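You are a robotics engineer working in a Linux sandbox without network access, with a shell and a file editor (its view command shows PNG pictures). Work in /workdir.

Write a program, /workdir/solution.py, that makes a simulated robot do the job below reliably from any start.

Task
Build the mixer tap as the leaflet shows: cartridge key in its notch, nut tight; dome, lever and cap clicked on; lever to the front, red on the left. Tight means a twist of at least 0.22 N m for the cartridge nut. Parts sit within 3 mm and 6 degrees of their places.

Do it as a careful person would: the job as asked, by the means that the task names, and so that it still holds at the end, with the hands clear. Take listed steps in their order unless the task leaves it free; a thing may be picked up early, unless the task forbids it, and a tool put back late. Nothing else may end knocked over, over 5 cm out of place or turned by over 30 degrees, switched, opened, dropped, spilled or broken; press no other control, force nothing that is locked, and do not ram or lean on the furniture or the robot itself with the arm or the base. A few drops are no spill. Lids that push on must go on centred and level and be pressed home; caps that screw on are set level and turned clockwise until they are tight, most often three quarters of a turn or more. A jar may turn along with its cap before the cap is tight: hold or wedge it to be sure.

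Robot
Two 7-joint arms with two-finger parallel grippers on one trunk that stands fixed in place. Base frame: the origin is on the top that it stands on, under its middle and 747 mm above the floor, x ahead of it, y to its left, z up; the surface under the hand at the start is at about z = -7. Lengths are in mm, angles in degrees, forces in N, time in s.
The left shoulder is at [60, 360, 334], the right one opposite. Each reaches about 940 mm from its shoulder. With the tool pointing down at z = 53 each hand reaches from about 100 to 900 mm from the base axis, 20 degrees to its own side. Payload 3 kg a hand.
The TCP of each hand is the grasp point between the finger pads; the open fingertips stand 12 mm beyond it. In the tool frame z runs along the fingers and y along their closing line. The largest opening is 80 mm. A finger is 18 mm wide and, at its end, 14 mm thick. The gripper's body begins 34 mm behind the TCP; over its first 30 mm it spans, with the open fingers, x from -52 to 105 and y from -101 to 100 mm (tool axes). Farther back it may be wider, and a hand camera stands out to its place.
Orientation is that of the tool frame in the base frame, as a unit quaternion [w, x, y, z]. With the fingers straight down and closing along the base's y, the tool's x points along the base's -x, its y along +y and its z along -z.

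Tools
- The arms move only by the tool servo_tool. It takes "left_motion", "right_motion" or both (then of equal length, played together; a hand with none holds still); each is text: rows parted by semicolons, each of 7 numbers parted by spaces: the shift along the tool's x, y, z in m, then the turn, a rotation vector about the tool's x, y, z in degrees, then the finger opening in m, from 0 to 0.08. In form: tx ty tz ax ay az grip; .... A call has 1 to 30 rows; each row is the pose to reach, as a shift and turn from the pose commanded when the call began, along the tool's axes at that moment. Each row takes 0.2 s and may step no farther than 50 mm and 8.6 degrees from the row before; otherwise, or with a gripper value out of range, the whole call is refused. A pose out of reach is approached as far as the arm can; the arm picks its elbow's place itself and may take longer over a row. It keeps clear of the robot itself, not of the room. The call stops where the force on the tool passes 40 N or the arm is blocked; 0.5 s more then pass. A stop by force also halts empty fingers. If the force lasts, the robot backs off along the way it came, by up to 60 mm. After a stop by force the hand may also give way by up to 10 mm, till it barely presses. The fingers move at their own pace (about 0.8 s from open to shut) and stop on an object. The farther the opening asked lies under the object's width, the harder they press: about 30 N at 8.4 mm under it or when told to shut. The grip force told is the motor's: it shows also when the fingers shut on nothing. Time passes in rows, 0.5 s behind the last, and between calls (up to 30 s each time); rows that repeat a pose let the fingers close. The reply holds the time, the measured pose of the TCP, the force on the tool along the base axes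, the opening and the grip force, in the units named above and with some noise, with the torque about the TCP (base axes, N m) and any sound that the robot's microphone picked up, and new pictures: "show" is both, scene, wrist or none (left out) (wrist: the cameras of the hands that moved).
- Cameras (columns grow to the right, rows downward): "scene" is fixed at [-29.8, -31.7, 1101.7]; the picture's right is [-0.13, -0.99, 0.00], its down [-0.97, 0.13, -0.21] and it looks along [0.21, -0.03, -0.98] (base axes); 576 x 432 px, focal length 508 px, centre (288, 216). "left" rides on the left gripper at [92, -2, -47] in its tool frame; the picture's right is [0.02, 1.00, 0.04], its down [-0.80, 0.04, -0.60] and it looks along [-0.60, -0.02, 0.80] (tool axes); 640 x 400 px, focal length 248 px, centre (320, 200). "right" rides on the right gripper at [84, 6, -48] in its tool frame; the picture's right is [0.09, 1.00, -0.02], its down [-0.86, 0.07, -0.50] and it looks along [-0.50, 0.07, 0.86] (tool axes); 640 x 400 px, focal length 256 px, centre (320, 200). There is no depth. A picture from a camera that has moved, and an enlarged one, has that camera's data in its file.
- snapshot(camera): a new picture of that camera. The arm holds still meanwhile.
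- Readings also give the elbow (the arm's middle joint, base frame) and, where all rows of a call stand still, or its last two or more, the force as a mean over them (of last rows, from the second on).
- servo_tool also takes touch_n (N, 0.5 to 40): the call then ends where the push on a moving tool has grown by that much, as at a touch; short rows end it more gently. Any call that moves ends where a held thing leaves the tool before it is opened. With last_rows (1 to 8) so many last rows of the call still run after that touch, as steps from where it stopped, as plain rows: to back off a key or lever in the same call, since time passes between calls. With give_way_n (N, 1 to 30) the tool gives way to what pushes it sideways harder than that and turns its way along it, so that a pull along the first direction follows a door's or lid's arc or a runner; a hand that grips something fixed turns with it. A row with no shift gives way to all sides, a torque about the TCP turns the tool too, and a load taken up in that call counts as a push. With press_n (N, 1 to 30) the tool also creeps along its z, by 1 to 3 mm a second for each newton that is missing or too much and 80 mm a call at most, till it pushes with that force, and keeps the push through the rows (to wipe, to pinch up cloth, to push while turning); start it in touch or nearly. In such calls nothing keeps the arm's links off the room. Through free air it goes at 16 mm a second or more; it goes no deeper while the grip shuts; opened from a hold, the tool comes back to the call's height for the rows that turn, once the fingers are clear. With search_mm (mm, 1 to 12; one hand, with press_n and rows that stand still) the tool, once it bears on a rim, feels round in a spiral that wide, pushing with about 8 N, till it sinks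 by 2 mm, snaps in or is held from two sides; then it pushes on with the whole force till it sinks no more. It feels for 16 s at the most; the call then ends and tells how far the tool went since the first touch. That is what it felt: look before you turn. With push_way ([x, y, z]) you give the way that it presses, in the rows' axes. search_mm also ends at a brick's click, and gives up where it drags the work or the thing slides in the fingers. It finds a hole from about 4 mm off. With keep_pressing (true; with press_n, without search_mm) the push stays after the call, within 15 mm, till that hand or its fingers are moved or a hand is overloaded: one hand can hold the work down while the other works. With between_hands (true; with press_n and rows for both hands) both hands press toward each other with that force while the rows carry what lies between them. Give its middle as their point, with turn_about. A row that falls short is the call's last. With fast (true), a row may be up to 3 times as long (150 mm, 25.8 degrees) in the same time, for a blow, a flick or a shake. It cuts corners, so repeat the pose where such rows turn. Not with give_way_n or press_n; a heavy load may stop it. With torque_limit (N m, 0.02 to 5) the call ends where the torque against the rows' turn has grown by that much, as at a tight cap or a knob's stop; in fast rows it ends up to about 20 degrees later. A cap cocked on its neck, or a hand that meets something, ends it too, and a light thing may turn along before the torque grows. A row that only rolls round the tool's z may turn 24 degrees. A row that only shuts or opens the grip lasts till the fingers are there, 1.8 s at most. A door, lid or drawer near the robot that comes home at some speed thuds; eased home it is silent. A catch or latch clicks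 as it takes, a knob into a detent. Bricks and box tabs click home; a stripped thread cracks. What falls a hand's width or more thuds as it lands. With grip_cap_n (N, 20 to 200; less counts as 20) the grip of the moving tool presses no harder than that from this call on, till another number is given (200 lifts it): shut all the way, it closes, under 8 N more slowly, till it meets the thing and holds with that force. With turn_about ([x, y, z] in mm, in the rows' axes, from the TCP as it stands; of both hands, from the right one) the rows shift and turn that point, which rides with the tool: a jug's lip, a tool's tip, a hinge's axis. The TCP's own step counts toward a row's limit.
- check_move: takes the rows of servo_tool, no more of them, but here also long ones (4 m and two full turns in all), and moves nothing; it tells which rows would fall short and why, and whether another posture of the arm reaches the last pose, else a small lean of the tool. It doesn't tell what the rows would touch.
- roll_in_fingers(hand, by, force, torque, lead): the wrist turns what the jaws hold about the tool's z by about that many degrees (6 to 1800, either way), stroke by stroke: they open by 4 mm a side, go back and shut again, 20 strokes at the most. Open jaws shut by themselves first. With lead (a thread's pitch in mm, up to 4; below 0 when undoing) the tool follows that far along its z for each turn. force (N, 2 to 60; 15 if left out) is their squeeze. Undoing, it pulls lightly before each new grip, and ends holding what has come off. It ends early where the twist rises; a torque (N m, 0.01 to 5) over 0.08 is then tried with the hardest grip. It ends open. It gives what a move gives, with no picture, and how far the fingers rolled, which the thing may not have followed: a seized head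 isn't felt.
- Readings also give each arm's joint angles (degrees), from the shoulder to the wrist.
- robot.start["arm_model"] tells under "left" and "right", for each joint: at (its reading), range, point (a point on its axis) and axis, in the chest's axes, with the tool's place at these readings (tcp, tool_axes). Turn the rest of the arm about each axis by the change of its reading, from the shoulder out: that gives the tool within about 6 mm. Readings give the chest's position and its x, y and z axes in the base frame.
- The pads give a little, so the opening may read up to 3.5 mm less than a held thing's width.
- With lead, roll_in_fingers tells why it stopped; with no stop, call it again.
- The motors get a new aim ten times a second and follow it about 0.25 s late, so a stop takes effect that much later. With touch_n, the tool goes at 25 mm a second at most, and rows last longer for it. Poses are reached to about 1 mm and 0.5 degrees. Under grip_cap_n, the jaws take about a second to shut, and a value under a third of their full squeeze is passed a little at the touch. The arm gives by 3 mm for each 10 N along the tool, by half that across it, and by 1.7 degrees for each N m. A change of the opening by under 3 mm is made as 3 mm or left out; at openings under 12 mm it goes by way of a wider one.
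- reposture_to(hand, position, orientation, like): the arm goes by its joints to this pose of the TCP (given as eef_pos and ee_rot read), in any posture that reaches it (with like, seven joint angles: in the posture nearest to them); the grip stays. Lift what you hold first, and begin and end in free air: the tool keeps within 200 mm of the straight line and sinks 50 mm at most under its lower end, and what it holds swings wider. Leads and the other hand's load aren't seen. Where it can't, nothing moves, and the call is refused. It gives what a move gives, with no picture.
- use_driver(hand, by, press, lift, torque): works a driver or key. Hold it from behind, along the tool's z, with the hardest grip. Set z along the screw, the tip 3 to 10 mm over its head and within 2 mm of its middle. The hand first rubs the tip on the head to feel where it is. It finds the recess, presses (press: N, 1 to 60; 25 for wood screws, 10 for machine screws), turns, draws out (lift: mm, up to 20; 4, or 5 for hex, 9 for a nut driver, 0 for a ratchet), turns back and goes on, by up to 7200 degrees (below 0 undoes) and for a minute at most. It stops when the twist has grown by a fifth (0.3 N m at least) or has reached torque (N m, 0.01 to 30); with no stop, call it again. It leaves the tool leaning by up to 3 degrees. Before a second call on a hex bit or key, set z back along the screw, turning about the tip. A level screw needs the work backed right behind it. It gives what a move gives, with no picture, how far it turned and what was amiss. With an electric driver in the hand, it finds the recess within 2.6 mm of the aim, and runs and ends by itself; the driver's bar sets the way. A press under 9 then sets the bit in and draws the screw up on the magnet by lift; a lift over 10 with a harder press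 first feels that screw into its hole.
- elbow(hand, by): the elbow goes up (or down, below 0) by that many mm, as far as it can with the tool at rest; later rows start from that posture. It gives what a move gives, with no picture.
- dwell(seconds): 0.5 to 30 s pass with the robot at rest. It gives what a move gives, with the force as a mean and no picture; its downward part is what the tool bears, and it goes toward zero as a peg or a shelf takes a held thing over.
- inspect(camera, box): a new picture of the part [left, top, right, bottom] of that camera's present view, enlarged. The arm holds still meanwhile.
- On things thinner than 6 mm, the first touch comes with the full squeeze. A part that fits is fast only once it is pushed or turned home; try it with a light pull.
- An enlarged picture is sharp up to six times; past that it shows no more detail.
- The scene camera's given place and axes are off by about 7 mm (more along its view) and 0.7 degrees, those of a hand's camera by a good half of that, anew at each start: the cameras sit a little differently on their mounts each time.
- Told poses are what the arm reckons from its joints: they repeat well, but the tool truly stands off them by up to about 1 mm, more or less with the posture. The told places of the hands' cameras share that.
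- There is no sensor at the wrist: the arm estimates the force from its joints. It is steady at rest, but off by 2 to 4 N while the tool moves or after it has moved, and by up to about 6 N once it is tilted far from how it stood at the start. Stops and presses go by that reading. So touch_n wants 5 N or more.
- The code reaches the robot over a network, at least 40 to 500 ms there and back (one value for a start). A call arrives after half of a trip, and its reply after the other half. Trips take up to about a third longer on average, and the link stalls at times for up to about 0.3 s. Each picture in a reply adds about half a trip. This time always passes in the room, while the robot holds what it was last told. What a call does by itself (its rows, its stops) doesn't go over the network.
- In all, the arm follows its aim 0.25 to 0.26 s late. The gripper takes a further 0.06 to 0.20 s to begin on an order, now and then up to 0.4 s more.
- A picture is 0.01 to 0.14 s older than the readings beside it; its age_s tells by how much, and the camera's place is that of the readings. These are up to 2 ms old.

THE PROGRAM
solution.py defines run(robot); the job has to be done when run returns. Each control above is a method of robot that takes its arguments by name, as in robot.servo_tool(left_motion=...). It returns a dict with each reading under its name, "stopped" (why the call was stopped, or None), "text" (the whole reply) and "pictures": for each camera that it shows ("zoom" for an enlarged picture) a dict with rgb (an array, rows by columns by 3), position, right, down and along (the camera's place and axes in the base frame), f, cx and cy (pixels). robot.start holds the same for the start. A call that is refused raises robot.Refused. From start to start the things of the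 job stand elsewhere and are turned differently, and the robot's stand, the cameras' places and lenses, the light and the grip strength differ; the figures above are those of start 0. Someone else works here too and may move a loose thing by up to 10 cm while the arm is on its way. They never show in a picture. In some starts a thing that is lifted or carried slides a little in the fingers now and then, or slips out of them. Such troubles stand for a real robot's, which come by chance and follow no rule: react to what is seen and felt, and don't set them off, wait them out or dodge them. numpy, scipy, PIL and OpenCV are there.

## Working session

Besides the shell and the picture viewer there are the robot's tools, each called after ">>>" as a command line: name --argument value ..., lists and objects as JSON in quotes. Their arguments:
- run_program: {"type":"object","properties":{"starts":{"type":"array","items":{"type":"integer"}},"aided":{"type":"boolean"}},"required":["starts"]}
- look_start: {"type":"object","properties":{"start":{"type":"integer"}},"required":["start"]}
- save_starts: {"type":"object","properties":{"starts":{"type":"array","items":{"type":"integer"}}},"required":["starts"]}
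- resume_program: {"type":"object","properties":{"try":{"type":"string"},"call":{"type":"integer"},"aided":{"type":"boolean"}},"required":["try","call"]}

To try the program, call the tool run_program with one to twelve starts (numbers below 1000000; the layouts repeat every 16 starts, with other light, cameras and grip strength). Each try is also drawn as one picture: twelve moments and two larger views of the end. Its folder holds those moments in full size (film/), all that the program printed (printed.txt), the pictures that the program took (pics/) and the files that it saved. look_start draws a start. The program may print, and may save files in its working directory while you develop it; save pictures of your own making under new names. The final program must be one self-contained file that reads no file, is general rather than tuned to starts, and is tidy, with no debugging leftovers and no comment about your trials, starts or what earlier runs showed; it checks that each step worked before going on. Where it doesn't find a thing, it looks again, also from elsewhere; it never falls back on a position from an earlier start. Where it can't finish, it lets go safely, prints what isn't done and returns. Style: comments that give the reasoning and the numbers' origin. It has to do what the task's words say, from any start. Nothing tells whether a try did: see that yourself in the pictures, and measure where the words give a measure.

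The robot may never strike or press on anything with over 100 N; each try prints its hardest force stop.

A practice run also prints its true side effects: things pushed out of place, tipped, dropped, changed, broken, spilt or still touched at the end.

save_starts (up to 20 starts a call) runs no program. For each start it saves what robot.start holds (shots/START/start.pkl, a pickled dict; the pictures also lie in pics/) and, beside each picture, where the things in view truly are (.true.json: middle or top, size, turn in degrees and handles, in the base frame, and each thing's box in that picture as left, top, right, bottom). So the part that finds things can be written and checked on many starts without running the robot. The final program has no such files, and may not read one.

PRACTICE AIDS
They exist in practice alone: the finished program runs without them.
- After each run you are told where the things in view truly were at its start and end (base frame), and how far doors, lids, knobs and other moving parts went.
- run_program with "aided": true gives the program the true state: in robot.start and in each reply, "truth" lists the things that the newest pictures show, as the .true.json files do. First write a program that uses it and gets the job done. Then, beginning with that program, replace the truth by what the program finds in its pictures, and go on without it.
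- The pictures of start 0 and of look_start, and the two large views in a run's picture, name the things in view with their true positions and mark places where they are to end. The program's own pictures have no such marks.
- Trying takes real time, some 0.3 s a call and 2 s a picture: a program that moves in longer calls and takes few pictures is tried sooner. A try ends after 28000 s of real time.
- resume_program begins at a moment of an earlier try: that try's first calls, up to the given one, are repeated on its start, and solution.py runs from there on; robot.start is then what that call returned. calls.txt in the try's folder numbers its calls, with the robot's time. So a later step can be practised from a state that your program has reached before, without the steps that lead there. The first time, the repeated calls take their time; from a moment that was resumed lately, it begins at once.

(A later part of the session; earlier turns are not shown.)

```bash
cd /workdir && cat src/7_job.py
```

```text
# --------------------------------------------------------------------------------------------
# The job
# --------------------------------------------------------------------------------------------

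@dataclass
class Step:
    """One of the leaflet's steps. Heights are those of the part's origin over the body's rim;
    they follow from the shapes, stacked as the leaflet shows."""
    kind: str
    name: str
    tips: float   # where the fingertips go, from the part's origin
    width: float  # the part's width there
    entry: float  # the height at which its close fit begins
    seat: float   # the height at which it is home
    short: float  # how far over the seat it comes to rest on its thread or catch
    slack: float  # from how far over the seat it can safely be pressed or screwed home
    push: float   # the force with which it is slid on; seals and close fits drag by up to 12 N
    span: float   # the opening at which the fingertips can press on its top
    facing: float = None  # where its x points, counted from the tap's back; None if it is round
    clicks: bool = False
    out: float = 0.0  # how far out from its axis it is gripped


# The fingertips stay 1.2 mm over a ring's lower face, lest they catch its stand as well. The
# spout's and the lever's overhang needs the whole length of the pads.
STEPS = [
    Step('ring', 'lower glide ring', -5.0, 51.4, 6.2, -53.5, 0.0, 55, 18, 44),
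    Step('spout', 'spout', -22.0, 51.3, 35.5, -17.8, 0.0, 30, 18, 44, facing=180),
    Step('ring', 'upper glide ring', -5.0, 51.4, 6.2, -11.4, 0.0, 12, 18, 44),
    Step('cartridge', 'cartridge', 1.5, 22.8, 33.8, 3.0, 0.0, 4, 22, 0, facing=0),
    Step('nut', 'cartridge nut', -14.0, 46.6, 19.8, 7.1, 4.9, 8, 10, 27),
    Step('stop', 'heat stop ring', -6.6, 32.6, 23.6, 14.7, 0.0, 6, 18, 25),
    Step('dome', 'dome', -19.5, 53.2, 34.4, 16.6, 1.5, 4.5, 10, 28, clicks=True),
    Step('lever', 'lever', -22.0, 45.4, 60.1, 45.8, 1.5, 4.5, 10, 16, facing=180, clicks=True),
    Step('cap', 'red and blue cap', -7.5, 17.6, 58.8, 53.2, 1.5, 4, 10, 0, facing=90, clicks=True),
]
# Where their hubs are hemmed in, the spout can be moved by its tube and the lever by its handle.
SPARE_GRIPS = dict(spout=dict(out=48.0, tips=-23.0, width=20.9),
                   lever=dict(out=44.0, tips=-13.0, width=22.7))

PLAY = 9.0    # how much wider than a part the fingers open
HOVER = 60.0  # how far over its grip a part is looked at
GIVE = 0.45   # mm for each N by which the aim has to lie beyond what the tool pushes on
CLOSE = 1.8   # a part this near to a height has got there: arm and pictures err by under 1 mm
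CLICK = 32.0  # catches take up to 25 N, and the force reading may be some 4 N off


@dataclass
class Plan(Way):
    step: Step
    thing: Thing
    grip: np.ndarray  # the hand's pose in the part's frame
    goal: np.ndarray  # the part's pose on the tap; None if the grip only serves to move it

    @property
    def begun(self):
        return apart(self.arm.pose, self.poses[0]) < 16


class Job(Bench):
    def __init__(self, robot):
        super().__init__(robot)
        self.troubles = (Trouble, robot.Refused)
        self.to_do = list(STEPS)
        self.held = None    # the plan for the part in hand
        self.fast = False   # whether the last part on the tap has clicked or come tight
        self.stale = False  # whether the last survey may no longer hold

    def build(self):
        self.persist(self.prepare)
        while self.to_do:
            chore = dict(spout=self.make_room, stop=self.centre_spout).get(self.to_do[0].kind)
            if chore:
                try:
                    self.persist(chore, tries=3)
                except self.troubles as trouble:
                    print(f'Going on, though {trouble}')
            self.persist(self.fit, self.to_do[0])
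            self.to_do.pop(0)

    def persist(self, action, *arguments, tries=8):
        for tries_left in reversed(range(tries)):
            try:
                return action(*arguments)
            except self.troubles as trouble:
                self.stale = True
                self.unlucky += [self.chosen] if self.chosen else []
                self.free_hands()
                if not tries_left:
                    raise
                print(f'Trying again: {trouble}')

    def prepare(self):
        self.rims = {}
        self.go_aloft()
        for arm in self.arms:
            arm.calibrate()
        views = self.overviews()
        self.survey(views, [])
        for arm in self.arms:
            self.measure_tap(arm)
        self.survey(views, [step.kind for step in STEPS])  # now that the kit's scale is known
        self.stale = False

    def find(self, step):
        """The loose parts that would do for a step."""
        wanted = [other.kind for other in self.to_do]
        # Unless both rings are seen, one may be on the tap already, hidden from the camera.
        needed = wanted.count(step.kind) if self.pending else 1
        for _ in LOOKOUTS:
            if self.stale or [thing.kind for thing in self.loose].count(step.kind) < needed:
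                self.go_aloft()
                self.survey(self.overviews(), wanted)
                self.stale = False
        things = [thing for thing in self.loose if thing.kind == step.kind]
        if len(things) < needed:
            raise Trouble(f'the {step.name} is not in sight')
        return things

    def make_room(self):
        """Moves parts away that would be hard to get at under the spout and the lever."""
        for count, step in enumerate(self.to_do):
            coming = [self.seated(other) for other in self.to_do[:count]]
            for thing in self.find(step):
                now, then = (min((plan.cost for plan in self.plans(step, thing, also)), default=999)
                             for also in ([], coming))
                if then > np.clip(now + 20, 40, 120):
                    self.take(step, [thing])
                    self.set_down()

    def fit(self, step):
        """One try at a step, from wherever the last try has left it."""
        on_tap = self.pending and self.gauge(step)
        if not on_tap or self.askew(step):
            self.take(step, [self.pending] if on_tap else self.find(step))
            if self.held.goal is None:
                self.take(step, [self.set_down()])
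            self.put()
            on_tap = self.gauge(step)
        for efforts in range(4):
            if not on_tap or self.askew(step):
                raise Trouble(f'the {step.name} does not sit on the tap as it should')
            if self.is_home(step, efforts):
                self.fitted[-1] = self.seated(step)
                return
            self.fast = self.screw(step) if step.kind == 'nut' else self.press(step)
            on_tap = self.gauge(step)
        raise Trouble(f'the {step.name} does not go home')

    @property
    def pending(self):
        """The part of the present step, once it has been let go over the tap."""
        return self.fitted[-1] if len(self.fitted) + len(self.to_do) > len(STEPS) else None

    def seated(self, step):
        """A step's part in its seat. The tap's back is square to the long side of its base; the
        cartridge goes by the notch itself."""
        back = heading((self.body if step.kind == 'cartridge' else self.base).pose[:3, 0])
        position = raised(self.body.pose, self.scale * step.seat)[:3, 3]
        return Thing(self.model(step.kind), posed(position, back + (step.facing or 0)))

    # ---- Choosing a grip

    def over(self, step):
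        """How far over its seat a part hangs well clear of the tap."""
        seated = self.seated(step)
        return self.top() + 18 + seated.model.height - seated.pose[2, 3]

    def short(self, step, grip):
        """How far over its seat a part is let go. The palm has to stay off the body's rim."""
        palm = apply(grip, [(x, 0, -34) for x in (-22, 22)])[:, 2].min()
        return max(4 - palm - self.scale * step.seat, step.short)

    def grips_for(self, step, thing, fingers):
        """Sets of grips that differ by their yaw alone, each with its cost. The hand may tilt
        about the closing line, and beside an obstacle it may use just one half of its pads."""
        if step.out:
            yaws = (0, 180)
        elif step.kind == 'spout':  # at these the pads' grooves hold it against its overhang
            yaws = range(0, 360, 45)
        else:  # among these are the ones at which the fingers pass close along the tap's base
            yaws = np.arange(0, 360, 15) + heading((inverse(thing.pose) @ self.base.pose)[:3, 0])
        for tilt, spot in itertools.product(range(-30, 61, 10), ((0, 0, 0), (4, 0, 9), (-4, 0, 9))):
            tilted = DOWN @ turn(y=tilt) @ inverse(shift(*spot))
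            height = self.scale * step.tips - apply(tilted, fingers)[:, 2].min()
            yield (abs(tilt) + 5 * (tilt != 0) + 24 * any(spot),
                   {yaw: shift(self.scale * step.out, 0, height) @ turn(z=yaw) @ tilted for yaw in yaws})

    def plans(self, step, thing, also=()):
        """The ways to take a part, and to fit it with the same grip where that can be done."""
        fingers = finger_points(self.scale * step.width + PLAY)
        at_part = self.terrain([thing], [thing] if step.out else [], also)
        at_tap = self.terrain([self.body, *self.fitted, *also], [thing], also)
        goal, over = self.seated(step).pose, self.over(step)
        rim = apply(thing.pose, around(thing.model.radius, 0, 8))
        for arm, (toll, grips) in itertools.product(self.arms, self.grips_for(step, thing, fingers)):
            ends = {yaw: raised(goal @ grip, self.short(step, grip)) for yaw, grip in grips.items()}
            end_costs = {yaw: effort(arm, end, fingers, at_tap, over) for yaw, end in ends.items()}
            twists = {yaw: arm.twist(end) for yaw, end in ends.items()}
            for yaw, grip in grips.items():
                start = thing.pose @ grip
                poses, twist = [raised(start, z) for z in (HOVER, 0, 110)], arm.twist(start)
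                cost = effort(arm, start, fingers, at_tap if thing in self.fitted else at_part, 110)
                if cost == np.inf:
                    continue
                cost += 60 * at_part.hides((poses[0] @ arm.mount)[:3, 3], rim).mean()
                cost += toll + 0.02 * (gap(arm.pose, start) + abs(twist - arm.twist(arm.pose)))
                if step.kind == 'cartridge':  # the neck must not hide the key from the camera
                    cost += 40 * ramp(abs(wrap(yaw)), 80, 40)
                yield Plan(cost + 60, arm, poses, step, thing, grip, None)
                if lean(grip @ DOWN) < 35 and not step.out:
                    end = min(grips if step.facing is None else [yaw],
                              key=lambda other: end_costs[other] + 0.01 * abs(twists[other] - twist))
                    yield Plan(cost + end_costs[end], arm, [*poses, raised(ends[end], over), ends[end]],
                               step, thing, grip, goal @ turn(z=end - yaw))
        if step.kind in SPARE_GRIPS and not step.out:
            for plan in self.plans(replace(step, **SPARE_GRIPS[step.kind]), thing, also):
                yield replace(plan, cost=plan.cost + 40)

    def choose(self, step, things, reluctance=0):
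        """The easiest plan. Those for which a hand has to move first cost that much more."""
        plans = [plan for thing in things for plan in self.plans(step, thing) if plan.cost < np.inf]
        for plan in plans:
            plan.cost += 0 if plan.begun else reluctance
        return self.easiest(plans, step.name)

    # ---- Taking a part, and setting it down

    def approach(self, step, things):
        """Brings a hand over a part and measures it. The closer look may call for another
        grip, and then for another look."""
        plan = self.choose(step, things)
        for reluctance in (10, 40, 200, 200):
            arm, thing = plan.arm, plan.thing
            arm.opening = WIDE
            self.travel(arm, plan.poses[0])
            if not self.locate(arm.look(*thing.ball(8)), thing):
                self.mistaken.append(thing)
                raise Trouble(f'the {step.name} is not where it was seen')
            plan = self.choose(step, [thing], reluctance)
            if plan.begun:
                return plan
        raise Trouble(f'no steady way to take the {step.name}')

    def take(self, step, things):
        plan = self.approach(step, things)
        step, arm, thing, start = plan.step, plan.arm, plan.thing, plan.poses[1]
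        arm.set_opening(self.scale * step.width + PLAY)
        near = thing.top() - thing.pose[2, 3] - self.scale * step.tips + 6
        arm.move(thing.pose @ shift(z=near) @ plan.grip, pace=5, touch_n=8)
        if arm.go(start, pace=3, touch_n=8) and apart(arm.pose, start) > 4:
            raise Trouble(f'the fingers met something on their way to the {step.name}')
        arm.set_opening(0)
        plan.grip = inverse(thing.pose) @ arm.pose
        if not self.grips(plan):
            raise Trouble(f'the {step.name} is not between the fingers')
        arm.move(thing.pose @ shift(z=20) @ plan.grip, pace=4)  # off its stand
        if not self.grips(plan):
            arm.go(start, pace=3, touch_n=6)
            raise Trouble(f'the {step.name} slipped')
        if self.pending:
            self.fitted.pop()
        self.loose = [other for other in self.loose if other is not thing]
        self.held = plan
        arm.load, arm.clicked = [apply(inverse(plan.grip), thing.underside())], False

    def grips(self, plan):
        """Whether the opening is the part's width, less what the pads give."""
        return -4 < plan.arm.width - self.scale * plan.step.width < 1.5

    def check_hold(self, plan):
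        """Measures how a part sits in the fingers: they centre it, but it may slide or pivot
        between them. Returns how far it has moved."""
        arm, thing, before = plan.arm, plan.thing, inverse(plan.grip)
        if not self.grips(plan):
            raise Trouble(f'the {plan.step.name} slipped')
        thing.pose = arm.pose @ before
        view = arm.look(*thing.ball(10, core=True))
        centred = shift(y=-before[1, 3]) @ before
        guesses = [arm.pose @ turn(y=tip) @ centred for tip in range(-30, 31, 3)]
        pose, share = match([view], thing.model, guesses, (7, 0.8, 8), (4, 0.5, 4, 1, 8, 2),
                            keep=6, axes=arm.pose[:3, :3])
        if share < SEEN:
            raise Trouble(f'the {plan.step.name} does not sit well in the fingers')
        thing.pose, plan.grip = pose, inverse(pose) @ arm.pose
        return apart(before, inverse(plan.grip))

    def resting_places(self, plan):
        """Ways to set the held part down on the bare top, where either hand will get at it."""
        arm, thing = plan.arm, plan.thing
        terrain = self.terrain(also=[self.seated(step) for step in self.to_do])
        fingers, room = finger_points(WIDE), distance_from(terrain.heights > self.table)
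        tip = 13 * (thing.kind == 'spout')
        z = self.table + thing.model.height + thing.model.radius * np.radians(tip)
        for x, y, yaw in itertools.product(range(250, 500, 40), range(-440, 441, 40), range(0, 360, 45)):
            pose = posed((x, y, z), yaw, tip)
            free = room[COARSE.index(apply(pose, thing.underside()))].min()
            if free > 25:
                end = pose @ plan.grip
                cost = effort(arm, end, fingers, terrain, 110) + max(110 - free, 0)
                cost += 0.03 * (gap(arm.pose, end) + abs(y) + abs(arm.twist(end) - arm.twist(arm.pose)))
                yield Way(cost, arm, [raised(end, 45), end])

    def set_down(self):
        """Sets the held part down on a free spot, and returns it."""
        plan, arm = self.held, self.held.arm
        over, end = self.easiest(self.resting_places(plan), 'table').poses
        self.travel(arm, over)
        place = end @ inverse(plan.grip)
        with contextlib.suppress(Trouble):  # it has to go down however it sits in the fingers
            self.check_hold(plan)
        arm.move(raised(place @ plan.grip, 30), pace=4, touch_n=8)
        arm.push(raised(place @ plan.grip, -5), 6, pace=2.5)
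        self.let_go(self.loose)
        return plan.thing

    def let_go(self, things):
        """Opens and lifts the hand; its part now counts among those things."""
        plan, arm = self.held, self.held.arm
        plan.thing.pose = arm.pose @ inverse(plan.grip)
        things.append(plan.thing)
        self.held, arm.load = None, []
        arm.set_opening(max(arm.width, self.scale * plan.step.width) + PLAY)
        top = self.top() if things is self.fitted else plan.thing.top()
        arm.go(raised(arm.aim, top + 30 - arm.aim[2, 3]), pace=8)
        self.fast = arm.clicked and plan.step.clicks

    def free_hands(self):
        """After a trouble: sets down what is held, and opens and lifts the hands."""
        if self.held:
            plan, arm = self.held, self.held.arm
            at_tap = gap(arm.pose, self.body.pose) < 20
            holds_tap = at_tap and not self.grips(plan) and arm.pose[2, 3] < self.top() + TIP
            for _ in range(3):
                if self.held and arm.width > 3 and not holds_tap:
                    with contextlib.suppress(*self.troubles):
                        self.set_down()
            if self.held:  # what was lost over the tap may well have fallen into place
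                self.let_go(self.fitted if at_tap else [])
        for arm in self.arms:
            if arm.pose[2, 3] < (self.top() if self.body else 0) + 15:
                arm.set_opening(max(arm.opening, arm.width + PLAY * (arm.opening == 0)))
                arm.go(raised(arm.aim, 45), pace=8)
            arm.unflip()

    # ---- Fitting it

    def over_seat(self, height):
        """The hand's pose when the part that it holds is that far over its seat."""
        plan = self.held
        return self.trued(plan.arm, raised(plan.goal @ plan.grip, height))

    def put(self):
        """Carries the held part over the tap, starts it gently, and slides it on. It is never
        forced: where it sticks, it is lifted and measured again."""
        plan, step, arm = self.held, self.held.step, self.held.arm
        if plan.goal is None:
            raise Trouble(f'no grip on the {step.name} serves to fit it')
        over, started = self.over(step), self.scale * (step.entry - step.seat) - 4
        self.travel(arm, self.over_seat(over))
        for more in (0, 4, 8):
            for _ in range(3):
                if self.check_hold(plan) < 2.5:
                    break
                arm.move(self.over_seat(over), pace=5, touch_n=8)
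            arm.move(self.over_seat(over - 10), pace=4, touch_n=8)
            short = self.short(step, plan.grip)
            if self.lower(started, 10 + more) and self.lower(short, step.push + more, short == step.short):
                self.let_go(self.fitted)
                return
            arm.move(self.over_seat(over), pace=3)
        raise Trouble(f'the {step.name} does not go on')

    def lower(self, height, force, bearing=True):
        """Lowers the held part to a height over its seat, and bears on it there. Where it
        catches on an edge it is jiggled, a little wider each time. Returns whether it got there."""
        plan, arm = self.held, self.held.arm
        goal, caught, sizes = self.over_seat(height), np.inf, []
        while True:
            arm.push(raised(goal, -GIVE * force * bearing), force)
            if not self.grips(plan):
                raise Trouble(f'the {plan.step.name} slipped')
            left = arm.pose[2, 3] - goal[2, 3]
            if left < caught - 2.5:  # this is another edge
                caught, sizes = left, [0.8, 1.4, 2.0]
            if left < CLOSE or not sizes:
                return left < CLOSE
            self.jiggle(sizes.pop(0))

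    def jiggle(self, size):
        """Circles the held part and turns it to and fro, under a push of 6 N."""
        arm = self.held.arm
        axis, poses = (arm.aim @ inverse(self.held.grip))[:3, 3], []
        for angle in np.linspace(0, 4 * np.pi, 25):
            radius = size * min(angle, 4 * np.pi - angle, 2) / 2
            poses.append(shift(*axis + (radius * np.cos(angle), radius * np.sin(angle), -6 * GIVE))
                         @ turn(z=4 * size * np.sin(angle / 2)) @ shift(*-axis) @ arm.aim)
        arm.servo(poses)

    # ---- Getting it home

    def over_tap(self, z, opening, yaw=None):
        """Brings a hand upright over the tap, turned about as asked, from where it can go down
        to z. Returns its arm, and its pose down there."""
        terrain, fingers = self.terrain([self.body, *self.fitted]), finger_points(opening)
        lift, ways = self.top() + 30 - z, []
        for arm, more in itertools.product(self.arms, range(-180, 180, 15)):
            upright = turn(z=more + (hand_yaw(arm.pose) if yaw is None else yaw)) @ DOWN
            pose = self.trued(arm, placed(upright, (*self.body.pose[:2, 3], z)))
            cost = effort(arm, pose, fingers, terrain, lift) + 0.05 * abs(more)
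            ways.append(Way(cost + 0.02 * gap(arm.pose, pose), arm, [raised(pose, lift), pose]))
        way = self.easiest(ways, 'tap')
        way.arm.opening = opening
        self.travel(way.arm, way.poses[0])
        return way.arm, way.poses[1]

    def gauge(self, step):
        """Measures the pending part on the tap. Returns whether it was seen there."""
        seated, others = self.seated(step), [self.body, *self.fitted[:-1]]
        core = self.model(step.kind, screens=others, round_only=True)
        highest = max(other.top() for other in others) + core.height + 5 - seated.pose[2, 3]
        fits, yaw = [], None
        for margin in (14, 25):
            arm, _ = self.over_tap(self.top() + 30, WIDE, yaw)
            view, yaw = arm.look(*seated.ball(margin, core=True)), hand_yaw(arm.pose) + 80
            view.moved(arm.pose @ inverse(self.trued(arm, arm.pose)))
            near = [raised(seated.pose, z) for z in (0, 4, 8)]
            fits.append((*match([view], core, near, (0.8, 0.8, 2.4), (0.5, 0.5, 3, 2, 2, 0)), view))
            if fits[-1][1] < 0.6:
                far = [raised(seated.pose, z) @ turn(x, y) for z in np.arange(0, highest, 8)
                       for x in range(-21, 22, 7) for y in range(-21, 22, 7)]
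                fits.append((*match([view], core, far, (6, 6, 4), (4, 4, 4, 5, 5, 0), 1.5, 8), view))
            if fits[-1][1] > 0.6:
                break
        pose, share, view = max(fits, key=lambda fit: fit[1])
        if share < SEEN or pose[2, 3] < seated.pose[2, 3] - 3.5:  # that is the part below it
            return False
        if step.facing is not None and step.kind != 'spout':
            model = self.model(step.kind, screens=others)
            right, best = (best_turn([view], model, turned(pose, span)) for span in (20, 180))
            pose = best[0] if best[1] > right[1] + 0.15 else right[0]  # a near tie tells nothing
            pose, _ = refine([view], model, pose, (0.5, 0.5, 1, 1, 1, 20))
        self.pending.pose = pose
        return True

    def excess(self, step):
        """How far over its seat the pending part was seen."""
        return self.pending.pose[2, 3] - self.seated(step).pose[2, 3]

    def askew(self, step):
        """Whether the pending part has to come off again."""
        pose, seat = self.pending.pose, self.seated(step).pose
        if self.fast or (step.kind == 'ring' and self.excess(step) < step.slack):
            return False
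        turned = abs(wrap(heading(pose[:3, 0]) - heading(seat[:3, 0])))
        return (self.excess(step) > step.slack or gap(pose, seat) > 3 or lean(pose) > 8
                or (step.facing is not None and turned > (4 if step.kind == 'cap' else 8)))

    def is_home(self, step, efforts):
        excess = self.excess(step)
        if self.fast or step.kind == 'nut':
            return self.fast and excess < 3
        if step.clicks:  # a click that wasn't heard has to be seen, after a second press
            return excess < CLOSE and efforts > 1
        if step is STEPS[0]:  # the spout pushes this ring on
            return excess < 25
        return excess < (3 if efforts > 1 else CLOSE)

    def press(self, step):
        """Presses on the pending part with the fingertips. Returns whether it clicked."""
        pose, force = self.pending.pose, CLICK if step.clicks else step.push + 4
        yaw = heading(pose[:3, 2]) + 90 if lean(pose) > 4 else None  # a finger on the higher side
        arm, touch = self.over_tap(self.pending.top(step.span) + TIP, self.scale * step.span, yaw)
        over, palm = arm.aim, touch[2, 3] + 30 - self.body.pose[2, 3]
        arm.clicked = False
        arm.go(raised(touch, 4), pace=4, touch_n=8)
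        arm.push(raised(touch, -min(self.excess(step) + GIVE * force + 1, palm)), force)
        arm.move(over, pace=12)
        return arm.clicked

    def screw(self, step):
        """Screws the nut down. Returns whether it held against 0.4 N m, twice running: that is
        well over the 0.22 asked for, yet under what the pads can pass on."""
        z = self.pending.pose[2, 3] + self.scale * step.tips + TIP
        arm, grip = self.over_tap(z, self.scale * step.width + PLAY)
        arm.move(grip, pace=5, touch_n=10)
        if self.fast:  # tight though not down, so it is cocked on its thread
            arm.roll(-400, lead=-1.5)
        tight = False
        for _ in range(6):  # the thread has about four turns of 1.5 mm
            tight = arm.roll(600, lead=1.5, torque=0.4) and arm.reply['fingers rolled'] < 20
            if tight:
                break
        arm.move(raised(arm.aim, self.top() + 30 - arm.aim[2, 3]), pace=12)
        return tight

    def centre_spout(self):
        """The nut may drag the spout round by a few degrees. Fingers that shut on the place
        where its tube belongs swing it back."""
        spout, step = self.fitted[1], replace(STEPS[1], out=72.0, tips=-12.0, width=20.9)
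        terrain, fingers, ways = self.terrain(without=[spout]), finger_points(WIDE), []
        for arm, (toll, grips) in itertools.product(self.arms, self.grips_for(step, spout, fingers)):
            for grip in grips.values():
                pose = self.trued(arm, spout.pose @ grip)
                cost = toll + effort(arm, pose, fingers, terrain, HOVER) + 0.02 * gap(arm.pose, pose)
                ways.append(Plan(cost, arm, [raised(pose, HOVER), pose], step, spout, grip, None))
        plan = self.easiest(ways, 'spout')
        arm, (over, pose) = plan.arm, plan.poses
        arm.opening = WIDE
        self.travel(arm, over)
        arm.move(pose, pace=5, touch_n=8)
        arm.set_opening(45)
        for opening in range(41, 16, -4):  # by small steps, so as not to fling it
            arm.set_opening(opening)
        if not self.grips(plan):
            raise Trouble('the spout does not point to the front')
        arm.set_opening(WIDE)
        arm.move(over, pace=12)


def run(robot):
    job = Job(robot)
    try:
        job.build()
        print('The tap is built.')
    except job.troubles as trouble:
        print(f'Giving up: {trouble}')
        print('Not done:', ', '.join(step.name for step in job.to_do))
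    for arm in job.arms:
        with contextlib.suppress(*job.troubles):
            job.park(arm)
```

```bash
cd /workdir && cat src/6_bench.py src/4_survey.py
```

```text
# --------------------------------------------------------------------------------------------
# The bench: what stands where, and how the hands get about on it
# --------------------------------------------------------------------------------------------

# How much a sighting counts. Plain metal circles are easily seen on other parts, too.
TRUST = dict(cartridge=2.0, stop=2.0, cap=2.0, ring=2.0, lever=1.7, spout=1.15, nut=1.0, dome=1.0)
LOOKOUTS = [(290, 170, 500), (330, 330, 480), (230, 150, 470)]  # the left camera's; used in turn
TWISTS = (-100, 0, 100)  # the wrist's turns from which the body is measured
REST_POSTURE = [-29, -35, -34, 136, -19, 75, 18]  # from this the elbow arrives on top at the tap
ROOM_COST = [np.inf, 70, 30, 12, 4, 0]  # by Terrain.room, in units of one degree of tilt
HEADROOM = 85.0  # over the top; no loose thing but the leaflet stands as high


def effort(arm, pose, fingers, terrain, lift):
    """How hard it is to get down to a pose from `lift` over it; infinite if it can't be done."""
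    strain = max(arm.strain(raised(pose, z)) for z in (0, lift / 2, lift))
    return np.inf if strain >= 1 else 40 * strain ** 2 + ROOM_COST[terrain.room(pose, fingers, arm.hand)]


@dataclass
class Way:
    """One of the ways to do something: the poses that an arm has to get to, one after another."""
    cost: float
    arm: Arm
    poses: list

    def resembles(self, other, within):
        return (self.arm is other.arm and len(self.poses) >= len(other.poses)
                and all(apart(a, b) < within for a, b in zip(self.poses, other.poses)))


class Bench:
    def __init__(self, robot):
        self.arms = [Arm(robot, 'left'), Arm(robot, 'right')]
        self.table, self.scale = -5.0, 0.98  # first guesses, until the body has been measured
        self.ground = np.maximum(robot_heights(), 300 * (COARSE.xy[..., 0] > 400))
        self.body = self.base = None
        self.loose, self.fitted = [], []
        self.mistaken = []  # sightings that a close look did not bear out
        self.refused = []   # ways that an arm can't go
        self.unlucky = []   # ways that ended in trouble
        self.chosen = None  # the way last chosen
        self.rims = {}      # the middle of the body's rim as each arm reckons it, by TWISTS
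        self.lookouts = itertools.cycle(LOOKOUTS)

    def model(self, kind, **options):
        return Model(kind, self.scale, **options)

    def things(self):
        return [thing for thing in (self.base, self.body, *self.loose, *self.fitted) if thing]

    def terrain(self, coreless=(), without=(), also=()):
        things = [thing for thing in (*self.things(), *also) if thing not in without]
        layers = [self.ground] + [thing.heights(thing not in coreless) for thing in things]
        return Terrain(layers, self.table - 3)  # fingertips may come right down to the top

    def top(self):
        """The z of the top of the tap as it stands."""
        return max(thing.top() for thing in (self.body, *self.fitted))

    def trued(self, arm, pose):
        """A pose at the tap, corrected for this arm's own small errors."""
        rim = [np.interp(arm.twist(pose), TWISTS, values) for values in self.rims[arm].T]
        return shift(*rim - self.body.pose[:3, 3]) @ pose

    # ---- Getting about

    def routes(self, arm, target):
        """Ways to a spot over a target that keep hand and load well off everything, best first."""
        terrain = self.terrain()
        points = np.vstack([arm.hand, finger_points(max(arm.width, arm.opening)), *arm.load])
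        routes = []
        for turning, front in itertools.product(((0, 1), (0.5, 1), (0, 0.5)), (420, 380, 330)):
            poses, needs = arm.arc(arm.aim, target, turning, front), []
            for pose in poses:
                at = apply(pose, points)
                lift = max(terrain.overlap(at, 15) + 15, self.table + HEADROOM - at[:, 2].min(), 0)
                while lift < 250 and arm.posture(raised(pose, lift))[1] < 12:
                    lift += 15  # a wrist that turns while it is straight may flip over
                needs.append(pose[2, 3] + lift)
            needs = maximum_filter1d(needs, 3)
            heights = np.minimum(np.maximum.accumulate(needs),
                                 np.maximum.accumulate(needs[::-1])[::-1])
            poses = [raised(pose, z - pose[2, 3]) for pose, z in zip(poses, heights)]
            strain = max(map(arm.strain, poses))
            routes.append((heights.mean() + 0.3 * len(poses) + 40 * strain ** 2, poses))
        return [poses for _, poses in sorted(routes, key=lambda route: route[0])]

    def open_route(self, arm, poses):
        """A route to the first of some poses from which the arm gets on to the rest, or None."""
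        onward = [pose for a, b in zip(poses, poses[1:]) for pose in arm.arc(a, b, spacing=5)[1:]]
        for route in self.routes(arm, poses[0])[:2 if onward else 6]:
            stride = len(route) // max(27 - len(onward), 4) + 1  # a call takes 30 rows
            if arm.reaches([*route[:-1:stride], route[-1], poses[0], *onward]):
                return route
        return None

    def easiest(self, ways, what):
        """The cheapest way that its arm says it can go."""
        def cost(way):
            return way.cost + 20 * sum(way.resembles(other, 25) for other in self.unlucky)

        for way in sorted((way for way in ways if way.cost < np.inf), key=cost):
            if any(way.resembles(other, 6) for other in self.refused):
                continue
            arm, self.chosen = way.arm, way
            for other in self.arms:
                if other is not arm:
                    self.park(other)
            if self.open_route(arm, way.poses):
                return way
            # It may only be the arm's present posture that is in the way.
            if not arm.load and self.park(arm) and self.open_route(arm, way.poses):
                return way
            self.refused.append(way)
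        self.refused.clear()  # they get another chance at the next try
        raise Trouble(f'no hand gets at the {what}')

    def travel(self, arm, target):
        first, *rest = self.open_route(arm, [target]) or self.routes(arm, target)[0]
        # The arm cuts corners, so it waits a row at both ends of the level part. Under the
        # headroom it feels its way, as something may have been put there meanwhile.
        safe = raised(target, max(self.table + HEADROOM + TIP - target[2, 3], 0))
        arm.move(first, first, *rest, rest[-1], safe, pace=30)
        if apart(safe, target) > 0.5:
            arm.move(target, pace=5, touch_n=10)
        if self.body and gap(target, self.body.pose) < 45:
            arm.raise_elbow()  # the arm's small errors only repeat in the same posture

    def park(self, arm):
        """Takes an arm out of the way. Returns whether it had to move."""
        rest = shift(200, 735 * arm.sign, 400) @ turn(z=70 * arm.sign) @ DOWN
        if gap(arm.pose, rest) < 20:
            return False
        self.travel(arm, rest)
        if abs(arm.joints - REST_POSTURE).max() > 30:  # the elbow creeps round over time
            arm.take_posture(rest, REST_POSTURE)
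        return True

    # ---- Looking about

    def go_aloft(self):
        """Brings both cameras high over the top, looking straight down."""
        x, y, z = next(self.lookouts)
        for arm in self.arms:
            if arm.pose[2, 3] < 370:
                self.travel(arm, shift(420, 300 * arm.sign, 400) @ DOWN)
        for arm in self.arms:
            arm.opening = NARROW
            tool = DOWN @ turn(y=35) @ shift(*-arm.mount[:3, 3])
            self.travel(arm, shift(x, y * arm.sign, z) @ tool)

    def overviews(self):
        views = [arm.overview() for arm in self.arms]
        for arm, view in zip(self.arms, views):
            arm.palette = view.palette = Palette(view)
        return views

    def survey(self, views, wanted):
        """Looks for the wanted kinds of parts, and maps all else that stands about."""
        walls = wall_heights(views, self.table)
        allowed = (walls == 0) & (robot_heights() < 20)
        if not self.rims:
            self.find_tap(views, allowed)
        allowed &= distance_from(self.body.heights() > FREE) > 12
        found, wanted, self.loose = [], list(wanted), []
        for kind in dict.fromkeys(wanted):
            # A spot is given up only once two close looks have failed on it.
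            doubts = sum(COARSE.near(t.pose, 12) for t in self.mistaken if t.kind == kind)
            found += [(TRUST[kind] * merit, thing) for merit, thing in
                      sightings(views, self.model(kind), self.table, allowed & (doubts < 2))]
        for merit, thing in sorted(found, key=lambda sighting: -sighting[0]):
            taken = any(gap(thing.pose, other.pose) < 0.8 * (thing.model.radius + other.model.radius)
                        for other in self.loose)
            if merit > 0.25 and thing.kind in wanted and not taken:
                wanted.remove(thing.kind)
                self.loose.append(thing)
        known = np.any([thing.heights() > FREE for thing in self.things()], axis=0)
        self.ground = ground_heights(views, self.table, walls, known)
        for thing in self.loose:  # a single view tells heights poorly
            floor = self.table + BOARD * (self.ground[COARSE.index(thing.pose[:3, 3])] > FREE)
            thing.pose[2, 3] = max(thing.pose[2, 3], floor + thing.model.height)

    def find_tap(self, views, allowed):
        model, base = self.model('body'), self.model('base')
        merit, body = max(sightings(views, model, self.table, allowed),
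                          key=lambda sighting: sighting[0], default=(0, None))
        if merit < 0.15:
            raise Trouble("the tap's body is not in sight")
        foot = raised(body.pose, base.height - model.height)[:3, 3]
        guess, _ = best_turn(views, base, turned(shift(*foot), 90))
        guess, _ = refine(views, base, guess, (2, 2, 2, 0, 0, 5), (4, 3, 2))
        self.base, self.body = Thing(base, guess), body
        self.table = body.pose[2, 3] - model.height

    def rim_ways(self, arm, twist):
        """Ways to look at the body's rim. An arm that stands near it has to lean its hand."""
        middle = self.body.pose[:3, 3]
        terrain, fingers = self.terrain(), finger_points(WIDE)
        for tilt, height in itertools.product((0, -10, 10, -20, 20), range(45, 200, 15)):
            pose = (shift(*middle) @ turn(z=arm.bearing(middle)) @ shift(z=height) @ turn(y=tilt)
                    @ turn(z=arm.sign * (twist - 45)) @ DOWN)
            yield Way(2 * effort(arm, pose, fingers, terrain, 0) + abs(tilt) + height / 3, arm, [pose])

    def measure_tap(self, arm):
        """The body's rim and notch as this arm reckons them, from three sides."""
        views, arm.opening = [], WIDE
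        for twist in TWISTS:
            self.travel(arm, *self.easiest(self.rim_ways(arm, twist), 'tap').poses)
            views.append(arm.look(raised(self.body.pose, -8)[:3, 3], 32))
        if not self.rims:
            self.scale = self.measure_scale(views)
        model = self.model('body', round_only=True)
        pose, share = match(views, model, [self.body.pose], (4, 4, 6), (5, 5, 5, 0, 0, 0))
        if share < 0.4:
            raise Trouble("the tap's rim does not show clearly")
        self.rims[arm] = np.array([refine([view], model, pose, (2, 2, 0, 0, 0, 0))[0][:3, 3]
                                   for view in views])
        model, base = self.model('body'), self.model('base')
        pose, _ = best_turn(views, model, turned(pose))
        self.body = Thing(model, refine(views, model, pose, (1, 1, 1, 0, 0, 10))[0])
        self.table = pose[2, 3] - model.height
        self.base = Thing(base, placed(self.base.pose, (*pose[:2, 3], self.table + base.height)))

    def measure_scale(self, views):
        def fit(scale, guess, span):
            model = Model('body', scale, round_only=True)
            return match(views, model, [guess], span, (5, 5, 5, 0, 0, 0), keep=1)

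        rough = {scale: fit(scale, self.body.pose, (4, 4, 6)) for scale in np.arange(0.9, 1.07, 0.015)}
        scale = max(rough, key=lambda scale: rough[scale][1])
        scales = scale + np.linspace(-0.024, 0.024, 17)
        shares = np.array([fit(other, rough[scale][0], (0, 0, 0))[1] for other in scales])
        return float(np.average(scales, weights=ramp(shares, shares.max() - 0.1, shares.max())))

    def locate(self, view, thing):
        """Measures a loose part closely. Returns whether its edges and its colour were found."""
        screens = [Terrain([other.heights() for other in self.things() if other is not thing], FREE)]
        model, core = (self.model(thing.kind, screens=screens, round_only=only) for only in (False, True))

        def fit(middle, tilts, span, tilt=5):
            guesses = [middle @ turn(y=y) @ turn(x) for x in tilts for y in tilts]
            return match([view], core, guesses, span, (*span, tilt, tilt, 0), 1 + span[0] / 20, 8)

        def fits():
            """The likelier places come first; one view can hardly tell a small part's height."""
            position, yaw = thing.pose[:3, 3], heading(thing.pose[:3, 0])
            if position[2] < self.table + model.height + 4 and thing.kind != 'spout':
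                yield fit(posed((*position[:2], self.table + model.height), yaw), [0], (8, 8, 0.5), 1)
            yield fit(thing.pose, (-4, 0, 4), (5, 5, 7))
            upright = posed(position, yaw, 10 * (thing.kind == 'spout'))
            yield fit(upright, [0], (16, 16, 22))
            yield fit(upright, range(-16, 17, 4), (5, 5, 7))

        pose, bar = None, SEEN
        for found, share in fits():
            if share > bar and found[2, 3] > self.table + model.height - 3:
                pose, bar = found, share + 0.08
            if bar > 0.78:
                break
        if pose is None or (model.colour_fit(view, pose, model.shape.colours[:1]) or 0) < 0.33:
            return False
        if model.shape.marks:
            pose, _ = best_turn([view], model, turned(pose))
            tilt = 2 if model.shape.limb else 0.5
            pose, _ = refine([view], model, pose, (0.5, 0.5, 0.5, tilt, tilt, 20))
        thing.pose = pose
        return True


# --------------------------------------------------------------------------------------------
# Finding things on the top
# --------------------------------------------------------------------------------------------

class Grid:
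    """Square cells over all of the top that the hands reach: rows along x, columns along y."""
    corner = np.array([-160.0, -800.0])
    extent = np.array([900.0, 1600.0])

    def __init__(self, cell):
        self.cell = cell
        self.shape = tuple((self.extent / cell).astype(int))
        self.xy = (self.corner + cell * np.indices(self.shape).transpose(1, 2, 0)).astype(np.float32)

    def index(self, points):
        cells = np.round((points[..., :2] - self.corner) / self.cell).astype(int)
        return tuple(np.moveaxis(np.clip(cells, 0, np.array(self.shape) - 1), -1, 0))

    def near(self, pose, radius):
        return np.linalg.norm(self.xy - np.float32(pose[:2, 3]), axis=-1) < radius

    def plan(self, view, image, z):
        """An image of a view, redrawn on the level plane at z."""
        square = np.float32([(0, 0), (1, 0), (0, 1), (1, 1)]) * 40 + view.tool[:2, 3]
        mapping = cv2.getPerspectiveTransform(
            view.project(np.c_[square, np.full(4, z)]).astype(np.float32),
            ((square - self.corner) / self.cell)[:, ::-1].astype(np.float32))
        return cv2.warpPerspective(image, mapping, self.shape[::-1])

    def stamp(self, points, values=1.0):
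        """A filter that averages over these offsets."""
        half = int(abs(points[:, :2]).max() / self.cell) + 2
        kernel = np.zeros((2 * half + 1,) * 2, np.float32)
        np.add.at(kernel, tuple(np.round(points[:, :2] / self.cell + half).astype(int).T), values)
        return kernel / len(points)

    def disc(self, radius):
        return cv2.getStructuringElement(cv2.MORPH_ELLIPSE, (2 * round(radius / self.cell) + 1,) * 2)

    def bar(self, depth, width, yaw):
        half = int(np.hypot(depth, width) / 2 / self.cell)
        cells = np.mgrid[-half:half + 1, -half:half + 1, 0:1][..., 0].transpose(1, 2, 0)
        local = apply(turn(z=-yaw), cells * self.cell)
        return np.all(abs(local) < (depth / 2, width / 2, 1), axis=-1).astype(np.uint8)


FINE, COARSE = Grid(1.25), Grid(2.5)


def likely_spots(view, model, z, allowed, count):
    """Where the view shows the circles and colours of a part's top face, if that lay at z."""
    directions = grain(*slopes_of(FINE.plan(view, view.image, z)), 1.4 if model.kind == 'spout' else 0.8)
    radii = [radius for radius, height in model.shape.circles[:2] if abs(height) < 2]
    rim = np.vstack([around(model.scale * radius, 0, 240) for radius in radii])
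    wanted = doubled(unit(rim[:, 1::-1]))  # the plan's columns run along y
    edges = sum(cv2.filter2D(directions[..., k], -1, FINE.stamp(rim, wanted[:, k])) for k in (0, 1))
    score = edges * FINE.plan(view, view.clear, z) * np.kron(allowed, np.ones((2, 2), bool))
    for name, patch in model.shape.colours:
        patch = model.scale * patch
        plan = FINE.plan(view, view.painted(name), z + patch[0, 2])
        score *= 0.2 + 0.8 * cv2.filter2D(plan, -1, FINE.stamp(patch))
    spots = []
    for _ in range(count):
        row, column = np.unravel_index(score.argmax(), score.shape)
        if score[row, column] > 0.03:
            spots.append(np.r_[FINE.xy[row, column], z])
        cv2.circle(score, (int(column), int(row)), int(model.radius / FINE.cell), 0, -1)
    return spots


def merit_of(views, model, pose):
    """How surely the views show that part there, from 0 to 1."""
    merits = []
    for view in views:
        points, tangents = model.edges(view, pose)
        colour = model.colour_fit(view, pose, model.shape.colours + model.shape.marks)
        if len(points) > 60 and colour is not None:
            merits.append(agreement(view, points, tangents, np.zeros((1, 3)), 0.3)[0] * colour)
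    # Glare or a neighbour may spoil one view, so the best one counts for half.
    return float(max(merits) + np.mean(merits)) / 2 if merits else 0.0


# How high over the top a part's foot usually lies, and at most: the rings wait on stands.
PERCHES = {'body': (0, 0), 'ring': (17, 20), 'stop': (17, 20), 'spout': (10, 35)}


def posed(position, yaw, tip=0.0):
    return placed(turn(z=yaw) @ turn(y=tip), position)


def sightings(views, model, table, allowed):
    """The likeliest places of an upright part in the allowed cells, as (merit, thing)."""
    usual, highest = PERCHES.get(model.kind, (0, 15))
    levels = table + model.height + np.arange(-8, highest + 9, 2.0)
    tips = (13, 0, 7, 18) if model.kind == 'spout' else (0,)  # it rests on its hub and its nose
    slack = (5, 5, 5, 3, 3, 8) if model.kind == 'spout' else (5, 5, 5, 0, 0, 8)
    yaws = range(0, 360, 5 if model.shape.limb else 15) if model.shape.marks else [0]
    for view in views:
        spots = likely_spots(view, model, table + usual + model.height, allowed, 8)
        roughs = [best_turn([view], model, [posed(spot, yaw, tips[0]) for yaw in yaws])[0]
                  for spot in spots]
        for rough in sorted(roughs, key=lambda pose: merit_of([view], model, pose))[-3:]:
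            yaw, rim = heading(rough[:3, 0]), apply(rough, around(model.radius, 0))
            seeing = [other for other in views if other is view or other.covers(rim).all()]
            guesses = [posed(view.on_level(rough[:3, 3], z), yaw, tip)
                       for tip in tips for z in levels]
            pose, _ = match(seeing, model, guesses, (1.5, 1.5, 0), slack, step=1.5, keep=1)
            if model.shape.marks:
                guesses = [posed(pose[:3, 3], yaw + more, tip)
                           for more in range(-16, 17, 2) for tip in tips]
                pose, _ = best_turn(seeing, model, guesses)
                pose, _ = refine(seeing, model, pose, slack, (2.5, 1.5, 1))
            yield merit_of(seeing, model, pose), Thing(model, pose)


BOARD = 8.0     # the thickness of the parts' board
FREE = -1000.0  # the height of a cell with nothing on it


def shown_as(views, name, z):
    """The coarse cells at level z that some view shows in that colour."""
    return np.any([COARSE.plan(view, view.painted(name) * view.clear, z) > 0.5 for view in views], axis=0)


def opened(mask, figure):
    """The parts of a mask that a figure fits into."""
    return cv2.morphologyEx(mask.astype(np.uint8), cv2.MORPH_OPEN, figure) > 0


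def distance_from(mask):
    return COARSE.cell * cv2.distanceTransform((~mask).astype(np.uint8), cv2.DIST_L2, 5)


def robot_heights():
    """The robot's own post and arm bases over the coarse cells, measured in its pictures."""
    x, y = COARSE.xy[..., 0], abs(COARSE.xy[..., 1])
    return np.max([12 * ((abs(x - 50) < 112) & (abs(y - 360) < 96)),
                   45 * (np.hypot(x, y) < 58),
                   107 * ((x < 74) & (y < 28)),
                   400 * ((x < 25) & (y < 25)),
                   400 * (np.hypot(np.maximum(x - 60, 0), y - 360) < 72)], axis=0)


def wall_heights(views, table):
    """The leaflet, and all beyond the top's far edge: wide areas where no view shows green.
    They are taken to rise from their near edge as the leaflet does, by a good 70 degrees, and
    on to a height that no hand crosses, for there may be a wall."""
    wood = opened(shown_as(views, 'warm', table + BOARD), COARSE.disc(30))
    covered = ~shown_as(views, 'green', table) & ~wood & (COARSE.xy[..., 0] > 360)
    wide = np.any([opened(covered, COARSE.bar(70, 220, yaw)) for yaw in range(-32, 33, 8)], axis=0)
    return np.minimum(np.cumsum(wide, axis=0) * COARSE.cell * np.tan(np.radians(72)), 500)


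def ground_heights(views, table, walls, known):
    """The z of all but the tap and its parts, which cover the `known` cells. Whatever covers
    the top and is not the parts' wooden board is taken to be as high as a carton."""
    wood = opened(shown_as(views, 'warm', table + BOARD), COARSE.disc(3))
    wood = ~opened(~wood, COARSE.disc(10))
    board = wood & (distance_from(opened(wood, COARSE.disc(45))) < 25)
    robot = robot_heights()
    apart_from_all = distance_from(known | board | (walls > 0) | (robot > 0)) > 45
    others = opened(~shown_as(views, 'green', table) & apart_from_all & (COARSE.xy[..., 0] > 200),
                    COARSE.disc(10))
    layers = (robot, 0), (walls, table), ((BOARD - 3) * board, table), (80 * others, table)
    return np.max([np.where(layer > 0, layer + foot, FREE) for layer, foot in layers], axis=0)


@dataclass(eq=False)
class Thing:
    model: Model
    pose: np.ndarray

    @property
    def kind(self):
        return self.model.kind

    def top(self, span=0.0):
        """The z of the top of its round core, outside of a circle that wide."""
        tops = [top for _, outer, _, top in self.model.shape.solids if outer > span / 2]
        return self.pose[2, 3] + self.model.scale * max(tops)

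    def ball(self, margin, core=False):
        """The middle and the radius of a ball round it, or round its round core alone."""
        model = self.model
        more = 0 if core else (model.reach - model.radius) / 2
        return apply(self.pose, (more, 0, -model.height / 3)), max(model.radius, model.height * 0.75) + more + margin

    def hides(self, eye, points):
        return self.model.hides(self.pose, eye, points)

    def underside(self):
        """Points on its lower side, in its own frame."""
        model = self.model
        balls = [around(radius, -radius, 6) + middle for middle, radius in model.shape.limb]
        return np.vstack([around(model.radius, -model.height)] + [model.scale * ball for ball in balls])

    def heights(self, core=True):
        """The z of its upper side over the coarse cells."""
        model, result = self.model, np.full(COARSE.shape, FREE, np.float32)
        if self.kind == 'base':  # 100 x 149 mm, with a low screwed tab at either end
            x, y = np.moveaxis(abs((COARSE.xy - self.pose[:2, 3]) @ self.pose[:2, :2]), -1, 0)
            result[(x < 13) & (y < 94)] = self.pose[2, 3] - 24
            result[(x < 50 * model.scale) & (y < 74.5 * model.scale)] = self.pose[2, 3] + 1
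            return result
        discs = [(np.add(middle, (0, 0, radius)), radius) for middle, radius in model.shape.limb]
        discs += [((0, 0, top), outer) for _, outer, _, top in model.shape.solids if core]
        for top, radius in discs:
            middle = shift(*model.world(self.pose, top))
            inside = COARSE.near(middle, radius * model.scale)
            result[inside] = np.maximum(result[inside], middle[2, 3])
        return result


def box_points(x, y, z, spacing):
    """Points on the faces of a box that spans these ranges."""
    axes = [np.linspace(*span, int(abs(span[1] - span[0]) / spacing) + 2) for span in (x, y, z)]
    points = np.stack(np.meshgrid(*axes), -1).reshape(-1, 3)
    return points[np.any((points == points.min(0)) | (points == points.max(0)), axis=1)]


def finger_points(opening):
    """Both fingers in the tool frame: 18 x 14 mm at their rounded ends, bent outward above."""
    half = opening / 2
    one = np.vstack([box_points((-7, 7), (half, half + 14), (TIP - 1, TIP), 4),
                     box_points((-9, 9), (half, half + 14), (-6, TIP - 2), 4),
                     box_points((-10, 10), (half + 10, half + 23), (-22, -20), 6),
                     box_points((-11, 11), (half + 12, half + 32), (-34, -32), 6)])
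    return np.vstack([one, one * (1, -1, 1)])


def hand_points(mount):
    """The rest of a hand in the tool frame, as measured in the other hand's pictures: its beam,
    the box on one side, the camera on its strut on the other, and the wrist."""
    strut = between((25, 0, -93), apply(mount, (0, 0, -13)))
    return np.vstack([box_points((-22, 22), (-101, 101), (-100, -34), 9),
                      box_points((-52, -22), (-17, 17), (-83, -43), 8),
                      apply(mount, box_points((-14, 14), (-14, 14), (-27, 0), 8)),
                      strut + (0, 6, 6), strut + (0, -6, 6),
                      *(around(radius, z, 24) for radius, z in
                        ((46, -105), (60, -150), (65, -210), (65, -270)))])


class Terrain:
    """The heights of everything that a hand has to keep clear of."""

    def __init__(self, layers, floor):
        self.heights = np.max(layers, axis=0, initial=floor).astype(np.float32)
        self.grown = {}

    def overlap(self, points, margin):
        """How deep points lie in what stands within a margin round them."""
        if margin not in self.grown:
            self.grown[margin] = cv2.dilate(self.heights, COARSE.disc(margin))
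        return float(np.max(self.grown[margin][COARSE.index(points)] - points[:, 2]))

    def hides(self, eye, points):
        way = points[:, None] + (eye - points)[:, None] * np.linspace(0.02, 0.9, 50)[:, None]
        return np.any(self.heights[COARSE.index(way)] > way[..., 2], axis=1)

    def room(self, pose, fingers, hand):
        """The room round a hand in steps from 0, where it would collide, to 5. A step is 2.5 mm
        at the fingers and twice that at the rest of the hand, whose shape is known less well."""
        fingers, hand = apply(pose, fingers), apply(pose, hand)
        for step in range(5):
            if self.overlap(fingers, 2.5 * step) > -1 or self.overlap(hand, 5 * step) > -3 * step:
                return step
        return 5
```

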